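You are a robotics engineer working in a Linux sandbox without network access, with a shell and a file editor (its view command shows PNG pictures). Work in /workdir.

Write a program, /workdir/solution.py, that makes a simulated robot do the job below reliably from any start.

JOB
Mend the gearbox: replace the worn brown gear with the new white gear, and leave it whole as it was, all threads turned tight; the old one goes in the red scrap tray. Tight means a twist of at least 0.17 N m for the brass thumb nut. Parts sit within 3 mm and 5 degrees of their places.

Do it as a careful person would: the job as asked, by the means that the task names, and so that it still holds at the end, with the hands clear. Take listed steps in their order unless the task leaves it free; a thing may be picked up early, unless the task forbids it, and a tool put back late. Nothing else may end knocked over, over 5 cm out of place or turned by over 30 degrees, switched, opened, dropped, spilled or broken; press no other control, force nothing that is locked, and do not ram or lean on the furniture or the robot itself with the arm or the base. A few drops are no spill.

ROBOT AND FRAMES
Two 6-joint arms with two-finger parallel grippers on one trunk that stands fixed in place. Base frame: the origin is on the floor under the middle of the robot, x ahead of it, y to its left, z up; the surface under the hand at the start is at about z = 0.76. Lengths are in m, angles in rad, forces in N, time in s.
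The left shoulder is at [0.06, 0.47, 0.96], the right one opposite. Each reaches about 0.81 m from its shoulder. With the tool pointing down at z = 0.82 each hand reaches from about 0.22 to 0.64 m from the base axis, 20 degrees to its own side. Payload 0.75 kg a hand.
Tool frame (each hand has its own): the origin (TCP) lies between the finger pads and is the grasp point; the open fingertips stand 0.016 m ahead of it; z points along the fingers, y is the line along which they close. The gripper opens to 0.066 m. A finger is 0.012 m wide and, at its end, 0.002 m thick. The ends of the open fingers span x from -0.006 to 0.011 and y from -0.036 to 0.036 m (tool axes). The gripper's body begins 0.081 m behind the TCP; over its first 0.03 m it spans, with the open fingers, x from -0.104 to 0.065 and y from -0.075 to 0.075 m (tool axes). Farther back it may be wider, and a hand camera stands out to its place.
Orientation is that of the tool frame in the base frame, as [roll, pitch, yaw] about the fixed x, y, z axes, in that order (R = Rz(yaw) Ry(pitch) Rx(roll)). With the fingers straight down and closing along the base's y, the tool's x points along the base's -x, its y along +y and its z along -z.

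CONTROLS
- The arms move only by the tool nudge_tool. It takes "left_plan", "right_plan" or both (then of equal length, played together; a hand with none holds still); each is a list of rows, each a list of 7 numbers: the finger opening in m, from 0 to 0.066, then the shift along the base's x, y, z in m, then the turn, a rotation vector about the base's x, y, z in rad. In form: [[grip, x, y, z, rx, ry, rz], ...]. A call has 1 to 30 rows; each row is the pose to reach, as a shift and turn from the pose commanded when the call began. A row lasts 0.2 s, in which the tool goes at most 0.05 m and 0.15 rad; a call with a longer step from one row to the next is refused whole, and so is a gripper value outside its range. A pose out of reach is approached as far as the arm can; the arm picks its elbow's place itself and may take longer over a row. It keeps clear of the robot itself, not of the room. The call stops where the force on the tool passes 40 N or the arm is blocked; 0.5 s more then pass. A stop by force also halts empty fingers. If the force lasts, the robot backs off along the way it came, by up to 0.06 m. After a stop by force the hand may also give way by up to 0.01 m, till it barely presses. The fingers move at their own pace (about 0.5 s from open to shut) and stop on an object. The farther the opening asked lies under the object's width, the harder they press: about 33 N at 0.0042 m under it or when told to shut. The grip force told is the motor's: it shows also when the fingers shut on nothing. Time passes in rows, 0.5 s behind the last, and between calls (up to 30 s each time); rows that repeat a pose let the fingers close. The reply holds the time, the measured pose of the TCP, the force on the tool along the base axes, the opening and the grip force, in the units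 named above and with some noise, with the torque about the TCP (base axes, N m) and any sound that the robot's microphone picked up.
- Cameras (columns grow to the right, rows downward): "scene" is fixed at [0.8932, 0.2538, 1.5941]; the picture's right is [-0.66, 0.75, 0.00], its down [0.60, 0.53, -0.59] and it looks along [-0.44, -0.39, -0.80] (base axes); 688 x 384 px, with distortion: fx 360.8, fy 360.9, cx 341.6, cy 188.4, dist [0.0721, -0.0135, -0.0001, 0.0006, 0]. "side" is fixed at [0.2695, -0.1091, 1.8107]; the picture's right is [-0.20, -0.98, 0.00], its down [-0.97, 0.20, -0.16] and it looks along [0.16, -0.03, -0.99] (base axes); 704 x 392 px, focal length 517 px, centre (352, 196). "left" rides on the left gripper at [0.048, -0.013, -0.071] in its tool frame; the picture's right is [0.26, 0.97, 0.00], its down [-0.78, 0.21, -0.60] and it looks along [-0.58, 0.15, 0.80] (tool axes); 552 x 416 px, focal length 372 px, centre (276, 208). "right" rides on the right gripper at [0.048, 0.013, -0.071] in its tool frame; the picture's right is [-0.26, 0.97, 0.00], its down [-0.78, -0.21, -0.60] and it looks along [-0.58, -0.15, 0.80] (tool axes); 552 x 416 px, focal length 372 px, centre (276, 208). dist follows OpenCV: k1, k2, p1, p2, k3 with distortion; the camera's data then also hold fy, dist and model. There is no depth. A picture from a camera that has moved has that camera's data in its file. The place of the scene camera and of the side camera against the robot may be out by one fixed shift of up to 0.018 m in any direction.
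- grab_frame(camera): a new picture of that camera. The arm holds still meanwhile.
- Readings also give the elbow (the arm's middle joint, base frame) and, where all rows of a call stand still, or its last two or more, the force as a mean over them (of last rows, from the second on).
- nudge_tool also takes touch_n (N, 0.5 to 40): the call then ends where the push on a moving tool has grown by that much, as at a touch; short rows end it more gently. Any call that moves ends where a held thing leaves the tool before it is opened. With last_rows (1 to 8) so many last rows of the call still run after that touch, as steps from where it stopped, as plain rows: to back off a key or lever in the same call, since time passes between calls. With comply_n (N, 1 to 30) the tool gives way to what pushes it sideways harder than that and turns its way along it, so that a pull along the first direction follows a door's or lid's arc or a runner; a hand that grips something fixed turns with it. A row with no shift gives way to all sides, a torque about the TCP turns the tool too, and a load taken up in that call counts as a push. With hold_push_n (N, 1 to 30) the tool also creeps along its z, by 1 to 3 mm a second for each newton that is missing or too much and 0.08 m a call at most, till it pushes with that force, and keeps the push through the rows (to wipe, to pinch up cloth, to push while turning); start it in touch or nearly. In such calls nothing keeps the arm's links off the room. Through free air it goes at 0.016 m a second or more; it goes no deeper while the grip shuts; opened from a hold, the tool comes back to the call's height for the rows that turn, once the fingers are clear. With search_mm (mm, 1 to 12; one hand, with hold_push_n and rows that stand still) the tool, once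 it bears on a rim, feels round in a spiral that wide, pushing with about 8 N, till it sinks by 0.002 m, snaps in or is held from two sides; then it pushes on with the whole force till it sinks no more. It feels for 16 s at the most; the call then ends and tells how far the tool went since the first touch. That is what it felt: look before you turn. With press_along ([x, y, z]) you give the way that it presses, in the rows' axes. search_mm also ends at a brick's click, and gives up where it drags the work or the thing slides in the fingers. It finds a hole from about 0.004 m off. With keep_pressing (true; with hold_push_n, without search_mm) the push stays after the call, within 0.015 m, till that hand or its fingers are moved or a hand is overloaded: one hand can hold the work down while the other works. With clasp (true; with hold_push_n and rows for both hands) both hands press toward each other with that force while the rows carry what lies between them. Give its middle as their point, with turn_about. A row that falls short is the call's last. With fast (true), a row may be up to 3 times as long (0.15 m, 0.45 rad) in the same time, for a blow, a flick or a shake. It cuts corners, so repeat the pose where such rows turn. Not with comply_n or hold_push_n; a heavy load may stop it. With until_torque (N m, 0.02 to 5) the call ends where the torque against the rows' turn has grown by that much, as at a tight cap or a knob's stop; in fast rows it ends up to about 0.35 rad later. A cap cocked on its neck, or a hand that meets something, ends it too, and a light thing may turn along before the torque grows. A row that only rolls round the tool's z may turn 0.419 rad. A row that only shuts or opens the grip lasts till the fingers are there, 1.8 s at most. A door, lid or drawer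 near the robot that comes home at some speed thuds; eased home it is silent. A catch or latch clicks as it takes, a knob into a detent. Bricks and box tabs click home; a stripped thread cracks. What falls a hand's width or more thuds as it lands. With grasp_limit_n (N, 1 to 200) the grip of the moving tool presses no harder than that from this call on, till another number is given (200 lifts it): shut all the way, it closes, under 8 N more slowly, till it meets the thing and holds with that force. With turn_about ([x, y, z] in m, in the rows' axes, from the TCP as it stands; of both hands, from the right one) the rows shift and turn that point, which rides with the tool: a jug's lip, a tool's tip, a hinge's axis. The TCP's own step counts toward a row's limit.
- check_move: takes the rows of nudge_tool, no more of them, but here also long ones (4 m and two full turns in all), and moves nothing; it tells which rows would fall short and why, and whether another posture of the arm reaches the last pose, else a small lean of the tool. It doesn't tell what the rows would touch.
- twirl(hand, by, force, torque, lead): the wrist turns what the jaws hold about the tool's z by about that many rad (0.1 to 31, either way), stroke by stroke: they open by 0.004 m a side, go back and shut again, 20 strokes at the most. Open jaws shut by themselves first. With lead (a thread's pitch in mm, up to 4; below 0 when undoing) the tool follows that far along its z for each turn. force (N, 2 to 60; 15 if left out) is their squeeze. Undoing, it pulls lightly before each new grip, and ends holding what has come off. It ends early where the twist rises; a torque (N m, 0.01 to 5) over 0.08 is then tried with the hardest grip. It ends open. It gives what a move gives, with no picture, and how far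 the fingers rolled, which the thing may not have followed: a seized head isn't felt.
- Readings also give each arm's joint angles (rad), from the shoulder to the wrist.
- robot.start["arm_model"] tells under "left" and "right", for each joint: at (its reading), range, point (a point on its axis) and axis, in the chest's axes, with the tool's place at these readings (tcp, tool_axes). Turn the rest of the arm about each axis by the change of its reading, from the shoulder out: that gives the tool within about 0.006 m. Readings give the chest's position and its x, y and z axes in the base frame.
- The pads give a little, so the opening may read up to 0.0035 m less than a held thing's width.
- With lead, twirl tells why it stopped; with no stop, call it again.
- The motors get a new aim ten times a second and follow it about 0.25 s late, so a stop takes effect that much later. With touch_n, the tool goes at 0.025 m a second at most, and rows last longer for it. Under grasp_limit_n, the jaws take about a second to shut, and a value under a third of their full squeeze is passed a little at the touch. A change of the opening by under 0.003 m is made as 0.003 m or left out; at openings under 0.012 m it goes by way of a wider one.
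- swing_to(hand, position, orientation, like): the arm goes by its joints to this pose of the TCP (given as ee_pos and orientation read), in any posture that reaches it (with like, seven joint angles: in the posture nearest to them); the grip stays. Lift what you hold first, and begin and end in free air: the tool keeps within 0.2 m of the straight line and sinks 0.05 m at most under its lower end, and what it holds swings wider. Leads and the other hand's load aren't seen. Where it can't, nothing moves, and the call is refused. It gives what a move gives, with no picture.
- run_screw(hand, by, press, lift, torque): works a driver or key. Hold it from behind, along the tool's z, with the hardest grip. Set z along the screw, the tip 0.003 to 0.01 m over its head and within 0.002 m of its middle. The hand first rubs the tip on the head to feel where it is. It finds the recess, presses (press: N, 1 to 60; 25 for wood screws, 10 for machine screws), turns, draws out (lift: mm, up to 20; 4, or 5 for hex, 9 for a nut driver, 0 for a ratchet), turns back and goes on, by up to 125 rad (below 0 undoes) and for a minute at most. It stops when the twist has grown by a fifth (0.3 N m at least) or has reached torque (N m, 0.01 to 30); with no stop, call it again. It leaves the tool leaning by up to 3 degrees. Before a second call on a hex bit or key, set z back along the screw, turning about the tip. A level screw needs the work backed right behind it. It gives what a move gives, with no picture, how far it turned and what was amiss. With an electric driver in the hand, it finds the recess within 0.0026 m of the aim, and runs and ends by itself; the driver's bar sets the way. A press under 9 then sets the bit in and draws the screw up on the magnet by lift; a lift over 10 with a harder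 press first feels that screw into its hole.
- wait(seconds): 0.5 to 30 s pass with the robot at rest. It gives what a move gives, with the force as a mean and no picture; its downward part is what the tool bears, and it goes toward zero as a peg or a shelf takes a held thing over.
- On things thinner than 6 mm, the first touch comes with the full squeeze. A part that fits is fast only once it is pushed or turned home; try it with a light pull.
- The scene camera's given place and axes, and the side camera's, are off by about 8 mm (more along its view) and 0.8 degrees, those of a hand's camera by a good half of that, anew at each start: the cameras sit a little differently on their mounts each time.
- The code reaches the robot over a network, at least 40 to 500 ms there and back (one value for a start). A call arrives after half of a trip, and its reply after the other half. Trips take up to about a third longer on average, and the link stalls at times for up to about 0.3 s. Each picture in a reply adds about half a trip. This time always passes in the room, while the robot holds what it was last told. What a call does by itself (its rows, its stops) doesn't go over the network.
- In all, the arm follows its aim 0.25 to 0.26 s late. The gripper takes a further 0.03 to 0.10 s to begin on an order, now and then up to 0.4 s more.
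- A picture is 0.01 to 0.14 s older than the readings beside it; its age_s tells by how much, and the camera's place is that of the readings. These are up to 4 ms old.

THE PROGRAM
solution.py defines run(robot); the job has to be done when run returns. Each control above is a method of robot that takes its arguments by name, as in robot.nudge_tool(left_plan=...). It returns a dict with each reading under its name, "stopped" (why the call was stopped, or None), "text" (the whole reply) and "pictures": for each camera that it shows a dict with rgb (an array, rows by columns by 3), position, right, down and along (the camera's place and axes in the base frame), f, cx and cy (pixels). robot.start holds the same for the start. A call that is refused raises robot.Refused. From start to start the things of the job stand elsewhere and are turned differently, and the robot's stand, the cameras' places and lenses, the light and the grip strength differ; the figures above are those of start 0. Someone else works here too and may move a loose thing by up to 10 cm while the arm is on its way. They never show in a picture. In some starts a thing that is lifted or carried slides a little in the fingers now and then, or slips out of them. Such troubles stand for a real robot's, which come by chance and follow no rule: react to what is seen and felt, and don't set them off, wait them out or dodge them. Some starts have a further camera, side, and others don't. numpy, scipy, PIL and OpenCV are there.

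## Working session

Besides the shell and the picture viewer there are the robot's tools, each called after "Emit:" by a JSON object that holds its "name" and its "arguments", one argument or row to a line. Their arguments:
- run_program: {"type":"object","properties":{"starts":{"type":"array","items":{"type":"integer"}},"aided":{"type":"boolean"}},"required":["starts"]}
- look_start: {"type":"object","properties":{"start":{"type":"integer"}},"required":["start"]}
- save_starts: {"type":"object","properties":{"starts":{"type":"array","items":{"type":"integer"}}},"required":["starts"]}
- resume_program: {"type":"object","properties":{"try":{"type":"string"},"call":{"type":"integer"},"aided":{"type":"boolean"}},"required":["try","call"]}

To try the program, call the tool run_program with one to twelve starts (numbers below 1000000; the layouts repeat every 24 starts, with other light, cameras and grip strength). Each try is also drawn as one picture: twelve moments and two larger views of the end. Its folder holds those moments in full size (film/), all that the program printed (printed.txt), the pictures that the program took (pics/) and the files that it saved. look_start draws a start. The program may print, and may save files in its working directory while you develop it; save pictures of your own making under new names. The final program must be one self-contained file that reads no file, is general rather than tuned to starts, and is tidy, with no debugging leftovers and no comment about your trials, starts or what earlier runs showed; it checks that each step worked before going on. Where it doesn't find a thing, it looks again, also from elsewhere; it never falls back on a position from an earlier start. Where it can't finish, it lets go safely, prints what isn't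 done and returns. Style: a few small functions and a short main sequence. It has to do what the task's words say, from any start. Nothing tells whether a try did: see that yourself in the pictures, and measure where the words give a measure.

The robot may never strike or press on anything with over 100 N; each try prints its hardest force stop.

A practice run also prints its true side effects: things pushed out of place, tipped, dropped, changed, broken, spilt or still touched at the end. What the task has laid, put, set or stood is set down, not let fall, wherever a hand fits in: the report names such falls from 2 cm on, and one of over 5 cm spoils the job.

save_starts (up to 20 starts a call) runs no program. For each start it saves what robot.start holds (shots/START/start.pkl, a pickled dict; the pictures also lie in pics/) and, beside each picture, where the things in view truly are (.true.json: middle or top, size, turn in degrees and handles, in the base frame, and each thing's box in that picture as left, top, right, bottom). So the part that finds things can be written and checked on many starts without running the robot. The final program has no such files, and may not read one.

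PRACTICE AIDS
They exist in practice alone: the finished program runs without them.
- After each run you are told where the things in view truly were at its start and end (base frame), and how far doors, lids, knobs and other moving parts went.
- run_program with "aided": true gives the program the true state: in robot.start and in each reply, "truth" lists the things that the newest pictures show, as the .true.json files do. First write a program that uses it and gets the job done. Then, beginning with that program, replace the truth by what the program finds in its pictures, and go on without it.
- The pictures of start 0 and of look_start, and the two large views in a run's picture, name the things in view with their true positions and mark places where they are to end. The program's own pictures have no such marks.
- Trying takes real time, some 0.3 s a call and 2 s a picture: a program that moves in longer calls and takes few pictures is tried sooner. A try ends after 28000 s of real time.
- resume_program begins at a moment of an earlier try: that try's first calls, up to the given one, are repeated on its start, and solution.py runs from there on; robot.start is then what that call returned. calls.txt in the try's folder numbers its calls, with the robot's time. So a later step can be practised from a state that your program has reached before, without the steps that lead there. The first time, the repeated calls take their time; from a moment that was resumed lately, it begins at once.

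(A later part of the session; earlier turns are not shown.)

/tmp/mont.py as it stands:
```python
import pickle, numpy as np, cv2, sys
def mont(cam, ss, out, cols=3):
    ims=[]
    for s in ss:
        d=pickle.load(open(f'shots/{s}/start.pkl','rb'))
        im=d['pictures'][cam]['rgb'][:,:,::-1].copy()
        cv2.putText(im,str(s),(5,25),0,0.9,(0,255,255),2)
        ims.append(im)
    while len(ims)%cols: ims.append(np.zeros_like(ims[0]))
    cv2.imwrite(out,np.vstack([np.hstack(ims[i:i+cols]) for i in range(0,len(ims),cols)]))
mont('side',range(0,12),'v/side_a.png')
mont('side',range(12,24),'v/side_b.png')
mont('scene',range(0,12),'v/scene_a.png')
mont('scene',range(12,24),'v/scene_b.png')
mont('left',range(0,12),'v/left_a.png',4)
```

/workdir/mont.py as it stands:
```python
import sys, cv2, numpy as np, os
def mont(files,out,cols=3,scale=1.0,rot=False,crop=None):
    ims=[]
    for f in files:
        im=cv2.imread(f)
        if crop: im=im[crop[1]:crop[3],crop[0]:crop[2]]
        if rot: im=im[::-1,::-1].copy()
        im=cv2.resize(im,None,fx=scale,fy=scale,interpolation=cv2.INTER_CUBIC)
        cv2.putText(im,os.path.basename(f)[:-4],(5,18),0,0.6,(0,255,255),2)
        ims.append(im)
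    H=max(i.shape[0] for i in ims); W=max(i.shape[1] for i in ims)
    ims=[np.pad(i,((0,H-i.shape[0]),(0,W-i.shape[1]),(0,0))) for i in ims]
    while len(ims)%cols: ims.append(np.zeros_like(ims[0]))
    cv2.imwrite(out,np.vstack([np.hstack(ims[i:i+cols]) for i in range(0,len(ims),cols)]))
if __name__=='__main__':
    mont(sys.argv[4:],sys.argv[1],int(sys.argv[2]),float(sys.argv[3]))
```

```bash
cd /workdir; ls runs/004_start1; head -102 runs/004_start1/printed.txt | cut -c1-170; head -30 runs/004_start1/calls.txt | tr '\n' ';'
```

```text
calls.txt
film
film.png
log.pkl
pics
printed.txt
solution.py
0.066 0.066 0.0 (array([ -2.6,   4.7, -13.5]), array([0.78, 0.8 , 0.03]))
0.05 0.0499 0.0 (array([ -2.8,   4.9, -14. ]), array([ 0.72,  0.57, -0.04]))
0.035 0.035 0.0 (array([ -4.2,   6.7, -13.6]), array([ 1.07,  0.92, -0.03]))
0.022 0.0221 0.0 (array([ -3.7,   6.4, -12.7]), array([1.06, 0.8 , 0.08]))
0.012 0.012 0.1 (array([ -3.8,   5.1, -12.3]), array([0.66, 0.8 , 0.09]))
0.0 0.0 25.8 (array([ -3.9,   5.7, -10.4]), array([0.89, 0.8 , 0.08]))
0.066 0.066 0.0 (array([ -3.5,   4.8, -11. ]), array([0.61, 0.63, 0.09]))
0.5 (array([ -2.5,   5.8, -10.5]), array([0.97, 0.33, 0.04])) [3.8, -3.6, -1.0] [-0.1, 0.04, -0.09]
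1.0 (array([-3.2,  6.4, -4.1]), array([ 1.46,  0.26, -0.01])) [-9.8, 9.8, -2.1] [-0.12, 0.03, -0.11]
1.5 (array([-3.2,  6.3, -2.9]), array([ 1.78, -0.03, -0.02])) [-11.2, 10.5, -2.2] [-0.13, 0.02, -0.08]
1.0 (array([-2.7,  5.3, -6.4]), array([1.64, 0.01, 0.45])) [-3.7, 3.6, -1.8] [-0.02, -0.18, 0.09]
0.5 (array([-3.7,  3.5, -9.6]), array([1.17, 0.32, 0.38])) [1.8, -2.5, -1.6] [0.02, -0.13, 0.07]
0 (array([ -4.4,   3.1, -10.7]), array([0.72, 0.69, 0.09])) [5.3, -5.3, -1.2] [0.0, -0.1, 0.1]
-0.5 (array([ -4.7,   3.4, -11. ]), array([0.5 , 1.1 , 0.02])) [5.4, -5.7, -0.5] [0.01, -0.12, 0.09]
-1.0 (array([-5.4,  3.2, -9.7]), array([0.13, 1.49, 0.2 ])) [0.1, 0.0, -1.3] [0.0, -0.13, 0.08]
-1.5 (array([-5.3,  3.7, -2.8]), array([0.15, 1.94, 0.26])) [-12.2, 11.3, -2.5] [0.0, -0.12, 0.12]
-1.0 (array([-3.9,  4. , -9.2]), array([ 0.19,  1.52, -0.31])) [0.6, 0.5, -2.1] [-0.1, -0.03, -0.1]
-0.5 (array([ -2.5,   5. , -12. ]), array([ 0.34,  1.05, -0.38])) [9.5, -8.7, 0.0] [-0.11, 0.01, -0.1]
0 (array([ -1.7,   4.9, -12.7]), array([ 0.49,  0.69, -0.09])) [12.1, -11.6, -0.1] [0.02, 0.15, -0.13]
[0.02, 0, 0] (array([-5.9,  4.4, -3.2]), array([-0.02,  0.11,  0.09])) [-12.8, 10.9, -3.1] [-0.11, -0.01, 0.07]
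[-0.03, 0, 0] (array([ -2.4,   4. , -12.8]), array([ 0.61,  0.57, -0.32])) [11.8, -12.1, -0.8] [-0.01, 0.15, -0.06]
[0, 0.03, 0] (array([ -3.7,   4.1, -13.1]), array([0.61, 0.57, 0.09])) [7.4, -6.6, -1.0] [0.0, -0.03, 0.1]
[0, -0.02, 0] (array([-4.7,  4.1, -3.5]), array([ 0.21,  0.11, -0.09])) [-12.4, 12.5, -2.5] [-0.11, 0.03, -0.09]
[0, 0, 0.04] (array([ -4.3,   3. , -17.4]), array([1.18, 1.09, 0.19])) [3.0, -4.0, -3.7] [-0.09, -0.03, 0.08]
[0, 0, -0.015] (array([ -5. ,   3. , -12.7]), array([0.78, 0.69, 0.2 ])) [12.5, -11.0, 1.0] [0.0, 0.09, 0.08]
(array([-5.1,  3. , -2.4]), array([0.37, 0.  , 0.28])) [-11.8, 9.5, -1.7] [0.03, -0.09, 0.13]
(array([ -3.1,   4.1, -10.6]), array([ 0.76,  0.91, -0.31])) [9.6, -9.0, -0.1] [0.04, 0.13, -0.04]
(array([-5.5,  3.9, -2.2]), array([ 0.21, -0.06, -0.38])) [-10.6, 11.6, -1.9] [-0.06, -0.12, 0.05]
(array([ -3.5,   3.8, -10.5]), array([0.71, 0.52, 0.32])) [10.1, -9.0, -0.6] [0.12, 0.05, 0.03]
axis 0
[1. 0. 0.] [-3.1  5.1 -3.7] [ 0.09  0.11 -0.21] [-9.2, 10.9, -3.1] [0.775, 0.691, 0.0, 0.937, 0.0, 1.517, 0.771]
[2. 0. 0.] [-3.1  5.  -3.3] [ 0.09  0.11 -0.21] [-9.5, 10.0, -2.4] [0.775, 0.691, 0.0, 0.935, 0.0, 1.518, 0.771]
[3. 0. 0.] [-2.1  4.2 -3.3] [ 0.09 -0.   -0.21] [-10.4, 10.7, -2.7] [0.775, 0.696, 0.0, 0.927, 0.0, 1.52, 0.771]
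[4. 0. 0.] [-1.9  4.  -3.3] [ 0.09 -0.   -0.21] [-11.3, 10.2, -2.5] [0.775, 0.696, 0.0, 0.925, 0.0, 1.522, 0.771]
[5. 0. 0.] [-1.2  3.3 -2.3] [ 0.09 -0.   -0.21] [-11.7, 10.9, -2.3] [0.775, 0.702, 0.0, 0.915, 0.0, 1.527, 0.771]
[6. 0. 0.] [-0.2  3.4 -3.1] [ 0.09 -0.   -0.09] [-12.3, 10.6, -1.6] [0.773, 0.705, 0.0, 0.909, 0.0, 1.529, 0.771]
[5. 0. 0.] [ 0.1  3.4 -3. ] [ 0.09 -0.   -0.09] [-3.9, 4.0, -0.2] [0.773, 0.705, 0.0, 0.908, 0.0, 1.529, 0.771]
[4. 0. 0.] [ 0.4  3.  -3.6] [-0.03 -0.11 -0.09] [4.2, -4.7, 2.9] [0.773, 0.705, 0.0, 0.909, -0.002, 1.525, 0.771]
[3. 0. 0.] [ 0.3  3.1 -3.8] [-0.03 -0.11 -0.09] [4.0, -4.2, 2.3] [0.773, 0.705, 0.0, 0.911, -0.002, 1.525, 0.771]
[2. 0. 0.] [-0.2  3.7 -5.7] [ 0.21  0.11 -0.09] [6.1, -6.3, 2.4] [0.773, 0.705, 0.0, 0.918, -0.002, 1.522, 0.771]
[1. 0. 0.] [-1.1  4.5 -8.1] [ 0.38  0.29 -0.09] [9.1, -8.6, 2.1] [0.773, 0.705, 0.0, 0.925, -0.002, 1.518, 0.771]
[0. 0. 0.] [ -2.2   5.5 -11.9] [ 0.61  0.52 -0.09] [6.2, -5.2, -1.7] [0.773, 0.705, 0.0, 0.939, -0.002, 1.511, 0.771]
[-1.  0.  0.] [ -2.5   5.4 -11.6] [ 0.61  0.52 -0.09] [7.3, -6.1, -0.1] [0.775, 0.705, 0.0, 0.939, -0.002, 1.513, 0.771]
[-2.  0.  0.] [ -3.    5.6 -13.6] [ 0.66  0.63 -0.09] [13.0, -11.8, 0.2] [0.775, 0.705, 0.0, 0.946, -0.002, 1.508, 0.773]
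[-3.  0.  0.] [ -4.4   5.2 -13.8] [ 0.66  0.63 -0.09] [12.3, -11.8, 1.4] [0.777, 0.702, 0.0, 0.951, -0.002, 1.504, 0.775]
[-4.  0.  0.] [ -5.2   5.7 -13.3] [ 0.66  0.63 -0.09] [12.5, -13.3, 0.7] [0.778, 0.698, 0.0, 0.956, -0.002, 1.504, 0.775]
[-5.  0.  0.] [ -7.1   5.1 -13.2] [ 0.78  0.57 -0.15] [12.7, -11.7, 0.4] [0.78, 0.695, 0.0, 0.963, -0.002, 1.501, 0.778]
[-6.  0.  0.] [ -7.7   5.2 -13.6] [ 0.78  0.57 -0.15] [13.5, -11.5, 0.9] [0.782, 0.691, 0.0, 0.97, -0.002, 1.497, 0.778]
[-5.  0.  0.] [ -7.9   5.2 -13.3] [ 0.78  0.57 -0.15] [7.5, -7.5, -1.2] [0.782, 0.691, 0.0, 0.97, -0.002, 1.497, 0.778]
[-4.  0.  0.] [ -8.6   6.  -13.2] [ 0.89  0.8  -0.1 ] [-2.1, 2.4, -4.4] [0.782, 0.689, 0.0, 0.97, -0.002, 1.503, 0.778]
[-3.  0.  0.] [ -8.2   5.5 -12.2] [ 0.78  0.63 -0.1 ] [-3.0, 3.4, -3.1] [0.782, 0.689, 0.0, 0.967, -0.002, 1.503, 0.78]
[-2.  0.  0.] [-7.2  4.5 -9.2] [ 0.61  0.4  -0.09] [-5.8, 5.5, -3.0] [0.782, 0.689, 0.0, 0.958, -0.002, 1.506, 0.78]
[-1.  0.  0.] [-7.1  4.5 -8.9] [ 0.61  0.4  -0.09] [-6.0, 6.1, -2.4] [0.782, 0.689, 0.0, 0.958, -0.002, 1.506, 0.778]
[0. 0. 0.] [-6.   3.5 -5.8] [ 0.38  0.17 -0.09] [-9.3, 7.4, -2.0] [0.782, 0.689, 0.0, 0.948, -0.002, 1.511, 0.778]
axis 1
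[0. 1. 0.] [-5.8  3.5 -5.7] [ 0.32  0.23 -0.09] [-1.4, 0.9, -0.2] [0.782, 0.689, 0.0, 0.946, -0.002, 1.511, 0.778]
[0. 2. 0.] [-4.6  3.9 -5.8] [ 0.21 -0.   -0.09] [5.1, -5.9, 1.6] [0.778, 0.689, 0.0, 0.946, -0.002, 1.51, 0.777]
[0. 3. 0.] [-5.   4.5 -7.1] [ 0.32  0.11 -0.09] [7.6, -8.6, 2.3] [0.778, 0.689, 0.0, 0.951, -0.002, 1.506, 0.777]
[0. 4. 0.] [-4.3  5.7 -8. ] [ 0.38  0.23 -0.09] [8.1, -9.0, 1.8] [0.777, 0.689, 0.0, 0.955, -0.002, 1.504, 0.773]
[0. 5. 0.] [-4.7  6.3 -9.8] [ 0.49  0.34 -0.09] [9.6, -11.3, 1.9] [0.777, 0.689, 0.0, 0.96, -0.002, 1.503, 0.773]
[0. 6. 0.] [ -4.5   8.1 -11.5] [ 0.61  0.52 -0.09] [10.6, -11.6, 1.4] [0.773, 0.689, 0.0, 0.967, -0.002, 1.499, 0.771]
[0. 5. 0.] [ -4.6   8.7 -11.3] [ 0.72  0.52 -0.09] [0.0, -1.9, -3.4] [0.773, 0.688, 0.0, 0.969, -0.002, 1.501, 0.771]
[0. 4. 0.] [ -4.5   8.6 -11. ] [ 0.72  0.52 -0.09] [-0.4, 1.4, -1.3] [0.773, 0.688, 0.0, 0.969, -0.002, 1.501, 0.77]
[0. 3. 0.] [ -4.6   8.6 -10.8] [ 0.72  0.52 -0.09] [0.2, 0.3, -2.3] [0.773, 0.688, 0.0, 0.967, -0.002, 1.501, 0.77]
[0. 2. 0.] [-4.1  8.1 -8.6] [ 0.61  0.4  -0.09] [-6.9, 5.9, -3.3] [0.773, 0.688, 0.0, 0.96, -0.002, 1.506, 0.771]
[0. 1. 0.] [-3.4  7.6 -6.9] [ 0.38  0.29 -0.09] [-7.0, 8.9, -3.1] [0.773, 0.688, 0.0, 0.955, -0.002, 1.51, 0.771]
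[0. 0. 0.] [-3.   6.9 -5.3] [ 0.26  0.11 -0.09] [-8.8, 9.8, -1.9] [0.773, 0.688, 0.0, 0.949, -0.002, 1.511, 0.771]
[ 0. -1.  0.] [-2.9  6.1 -4. ] [ 0.21 -0.   -0.09] [-10.4, 10.5, -2.3] [0.773, 0.688, 0.0, 0.944, -0.002, 1.513, 0.771]
[ 0. -2.  0.] [-2.8  5.5 -3.3] [ 0.21 -0.   -0.09] [-10.8, 11.1, -2.1] [0.775, 0.689, 0.0, 0.937, -0.002, 1.517, 0.773]
[ 0. -3.  0.] [-3.3  3.8 -3.4] [ 0.21 -0.   -0.09] [-10.9, 11.2, -2.1] [0.778, 0.693, 0.0, 0.932, -0.002, 1.518, 0.775]
[ 0. -4.  0.] [-3.2  2.9 -3.4] [ 0.21 -0.   -0.09] [-10.8, 11.6, -2.4] [0.778, 0.696, 0.0, 0.927, -0.002, 1.52, 0.777]
[ 0. -5.  0.] [-3.   1.8 -3.6] [ 0.21 -0.   -0.09] [-11.0, 11.4, -2.4] [0.78, 0.7, 0.0, 0.92, -0.002, 1.524, 0.778]
[ 0. -6.  0.] [-2.8  0.7 -3.7] [ 0.21 -0.   -0.09] [-11.2, 12.1, -2.8] [0.78, 0.705, 0.0, 0.913, -0.002, 1.527, 0.778]
[ 0. -5.  0.] [-2.9  0.5 -3.2] [ 0.21 -0.   -0.09] [-10.3, 11.6, -3.1] [0.782, 0.705, 0.0, 0.909, -0.002, 1.529, 0.778]
[ 0. -4.  0.] [-2.7  0.5 -3.1] [ 0.09 -0.11 -0.09] [-0.4, -0.1, 0.9] [0.782, 0.705, 0.0, 0.909, -0.002, 1.527, 0.778]
[ 0. -3.  0.] [-3.   1.  -5.9] [ 0.21 -0.   -0.09] [6.9, -6.2, 2.1] [0.782, 0.705, 0.0, 0.918, -0.002, 1.522, 0.778]
[ 0. -2.  0.] [-3.1  1.  -6. ] [ 0.21 -0.   -0.09] [2.1, -1.8, 0.7] [0.782, 0.705, 0.0, 0.918, -0.002, 1.522, 0.778]
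[ 0. -1.  0.] [-3.5  1.4 -7.4] [ 0.32  0.11 -0.09] [7.6, -8.1, 1.7] [0.782, 0.705, 0.0, 0.923, -0.002, 1.52, 0.778]
[0. 0. 0.] [-3.9  2.  -9.1] [ 0.49  0.17 -0.09] [9.4, -7.9, 0.7] [0.78, 0.705, 0.0, 0.93, -0.002, 1.515, 0.778]
axis 2
[0. 0. 1.] [ -4.5   2.7 -10.2] [ 0.61  0.4  -0.09] [5.8, -6.0, -1.2] [0.78, 0.705, 0.0, 0.934, -0.002, 1.515, 0.778]
[0. 0. 2.] [ -4.7   3.  -10.1] [ 0.72  0.4  -0.09] [5.6, -5.9, -0.8] [0.78, 0.705, 0.0, 0.934, -0.002, 1.517, 0.778]
[0. 0. 3.] [-5.4  4.  -9.6] [ 0.89  0.69 -0.1 ] [-1.7, 2.2, -3.3] [0.78, 0.703, 0.0, 0.934, -0.002, 1.524, 0.778]
[0. 0. 4.] [-5.3  4.  -9.2] [ 0.89  0.69 -0.1 ] [-0.8, 1.0, -3.9] [0.78, 0.703, 0.0, 0.934, -0.002, 1.524, 0.778]
[0. 0. 5.] [-5.7  4.2 -8.8] [ 0.89  0.69 -0.1 ] [-2.0, 2.3, -4.3] [0.78, 0.703, 0.0, 0.932, -0.002, 1.527, 0.778]
[0. 0. 6.] [-5.7  4.3 -8.4] [ 0.89  0.69 -0.1 ] [-1.2, 0.5, -3.3] [0.78, 0.703, 0.0, 0.93, -0.002, 1.529, 0.778]
[0. 0. 5.] [-5.7  4.3 -7.6] [ 0.89  0.69 -0.1 ] [1.6, -3.2, -2.7] [0.78, 0.702, 0.0, 0.93, -0.002, 1.529, 0.778]
[0. 0. 4.] [-5.1  3.7 -7.5] [ 0.72  0.52 -0.09] [2.6, -3.3, -1.5] [0.78, 0.702, 0.0, 0.93, -0.002, 1.525, 0.778]
[0. 0. 3.] [-4.4  3.5 -7.4] [ 0.61  0.4  -0.09] [8.5, -8.5, 0.7] [0.78, 0.702, 0.0, 0.93, -0.002, 1.522, 0.778]
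[0. 0. 2.] [-4.2  3.  -8.1] [ 0.49  0.29 -0.09] [9.2, -9.8, 1.7] [0.78, 0.702, 0.0, 0.932, -0.002, 1.518, 0.778]
[0. 0. 1.] [-4.1  2.9 -8.2] [ 0.49  0.29 -0.09] [8.6, -8.4, 1.0] [0.78, 0.702, 0.0, 0.934, -0.002, 1.517, 0.778]
[0. 0. 0.] [-3.9  2.8 -8.5] [ 0.44  0.17 -0.09] [9.1, -8.4, 2.6] [0.78, 0.702, 0.0, 0.935, -0.002, 1.513, 0.778]
[ 0.  0. -1.] [-3.9  2.9 -8.5] [ 0.44  0.17 -0.09] [7.4, -7.3, 1.7] [0.78, 0.7, 0.0, 0.935, -0.002, 1.513, 0.778]
[ 0.  0. -2.] [-3.8  3.  -8.8] [ 0.32  0.06 -0.09] [7.3, -8.7, 3.0] [0.778, 0.7, 0.0, 0.937, -0.002, 1.51, 0.777]
[ 0.  0. -3.] [-3.4  2.9 -9.6] [ 0.32 -0.   -0.09] [7.3, -6.9, 1.5] [0.778, 0.7, 0.0, 0.941, -0.002, 1.506, 0.777]
[ 0.  0. -4.] [-3.3  2.8 -9.7] [ 0.21 -0.   -0.09] [6.1, -6.8, 2.6] [0.778, 0.7, 0.0, 0.941, -0.002, 1.504, 0.777]
[ 0.  0. -5.] [ -3.8   3.3 -12. ] [ 0.32  0.06 -0.09] [1.3, -2.4, 0.2] [0.778, 0.7, 0.0, 0.949, -0.002, 1.499, 0.777]
[ 0.  0. -6.] [ -3.6   3.2 -12.8] [ 0.32  0.06 -0.09] [6.9, -7.0, 1.9] [0.778, 0.7, 0.0, 0.953, -0.002, 1.496, 0.777]
[ 0.  0. -5.] [ -3.8   3.4 -12.9] [ 0.32  0.06 -0.09] [3.7, -3.7, -0.4] [0.778, 0.7, 0.0, 0.953, -0.002, 1.496, 0.777]
[ 0.  0. -4.] [ -4.4   4.  -13. ] [ 0.38  0.23 -0.09] [3.3, -3.1, -1.6] [0.778, 0.7, 0.0, 0.953, -0.002, 1.497, 0.777]
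[ 0.  0. -3.] [ -4.9   4.3 -12.8] [ 0.61  0.4  -0.09] [-3.5, 3.9, -3.6] [0.778, 0.698, 0.0, 0.953, -0.002, 1.503, 0.777]
[ 0.  0. -2.] [ -4.8   4.2 -12.5] [ 0.61  0.4  -0.09] [-1.9, 2.6, -3.8] [0.778, 0.698, 0.0, 0.953, -0.002, 1.503, 0.777]
1 3.0 s nudge_tool;2 5.5 s nudge_tool;3 6.0 s grab_frame;4 8.3 s nudge_tool;5 10.2 s nudge_tool;6 10.7 s grab_frame;7 13.0 s nudge_tool;8 13.5 s grab_frame;9 15.7 s nudge_tool;10 16.2 s grab_frame;11 18.5 s nudge_tool;12 19.0 s grab_frame;13 21.4 s nudge_tool;14 21.9 s grab_frame;15 24.2 s nudge_tool;16 24.8 s grab_frame;17 27.2 s nudge_tool;18 27.7 s grab_frame;19 30.2 s nudge_tool;20 30.7 s grab_frame;21 33.2 s nudge_tool;22 33.6 s grab_frame;23 36.1 s nudge_tool;24 36.6 s grab_frame;25 39.1 s nudge_tool;26 39.6 s grab_frame;27 42.1 s nudge_tool;28 42.6 s grab_frame;29 45.1 s nudge_tool;30 45.5 s grab_frame;
```

```bash
cd /workdir; python3 -c "
from mont import *
import glob
f=sorted(glob.glob('runs/004_start1/pics/*left.png'))[1:]
mont(f[:20],'v/a.png',5,0.72)
f=sorted(glob.glob('runs/004_start2/pics/*right.png'))[1:]
mont(f[:20],'v/b.png',5,0.72)
"
```

```text
(no output)
```

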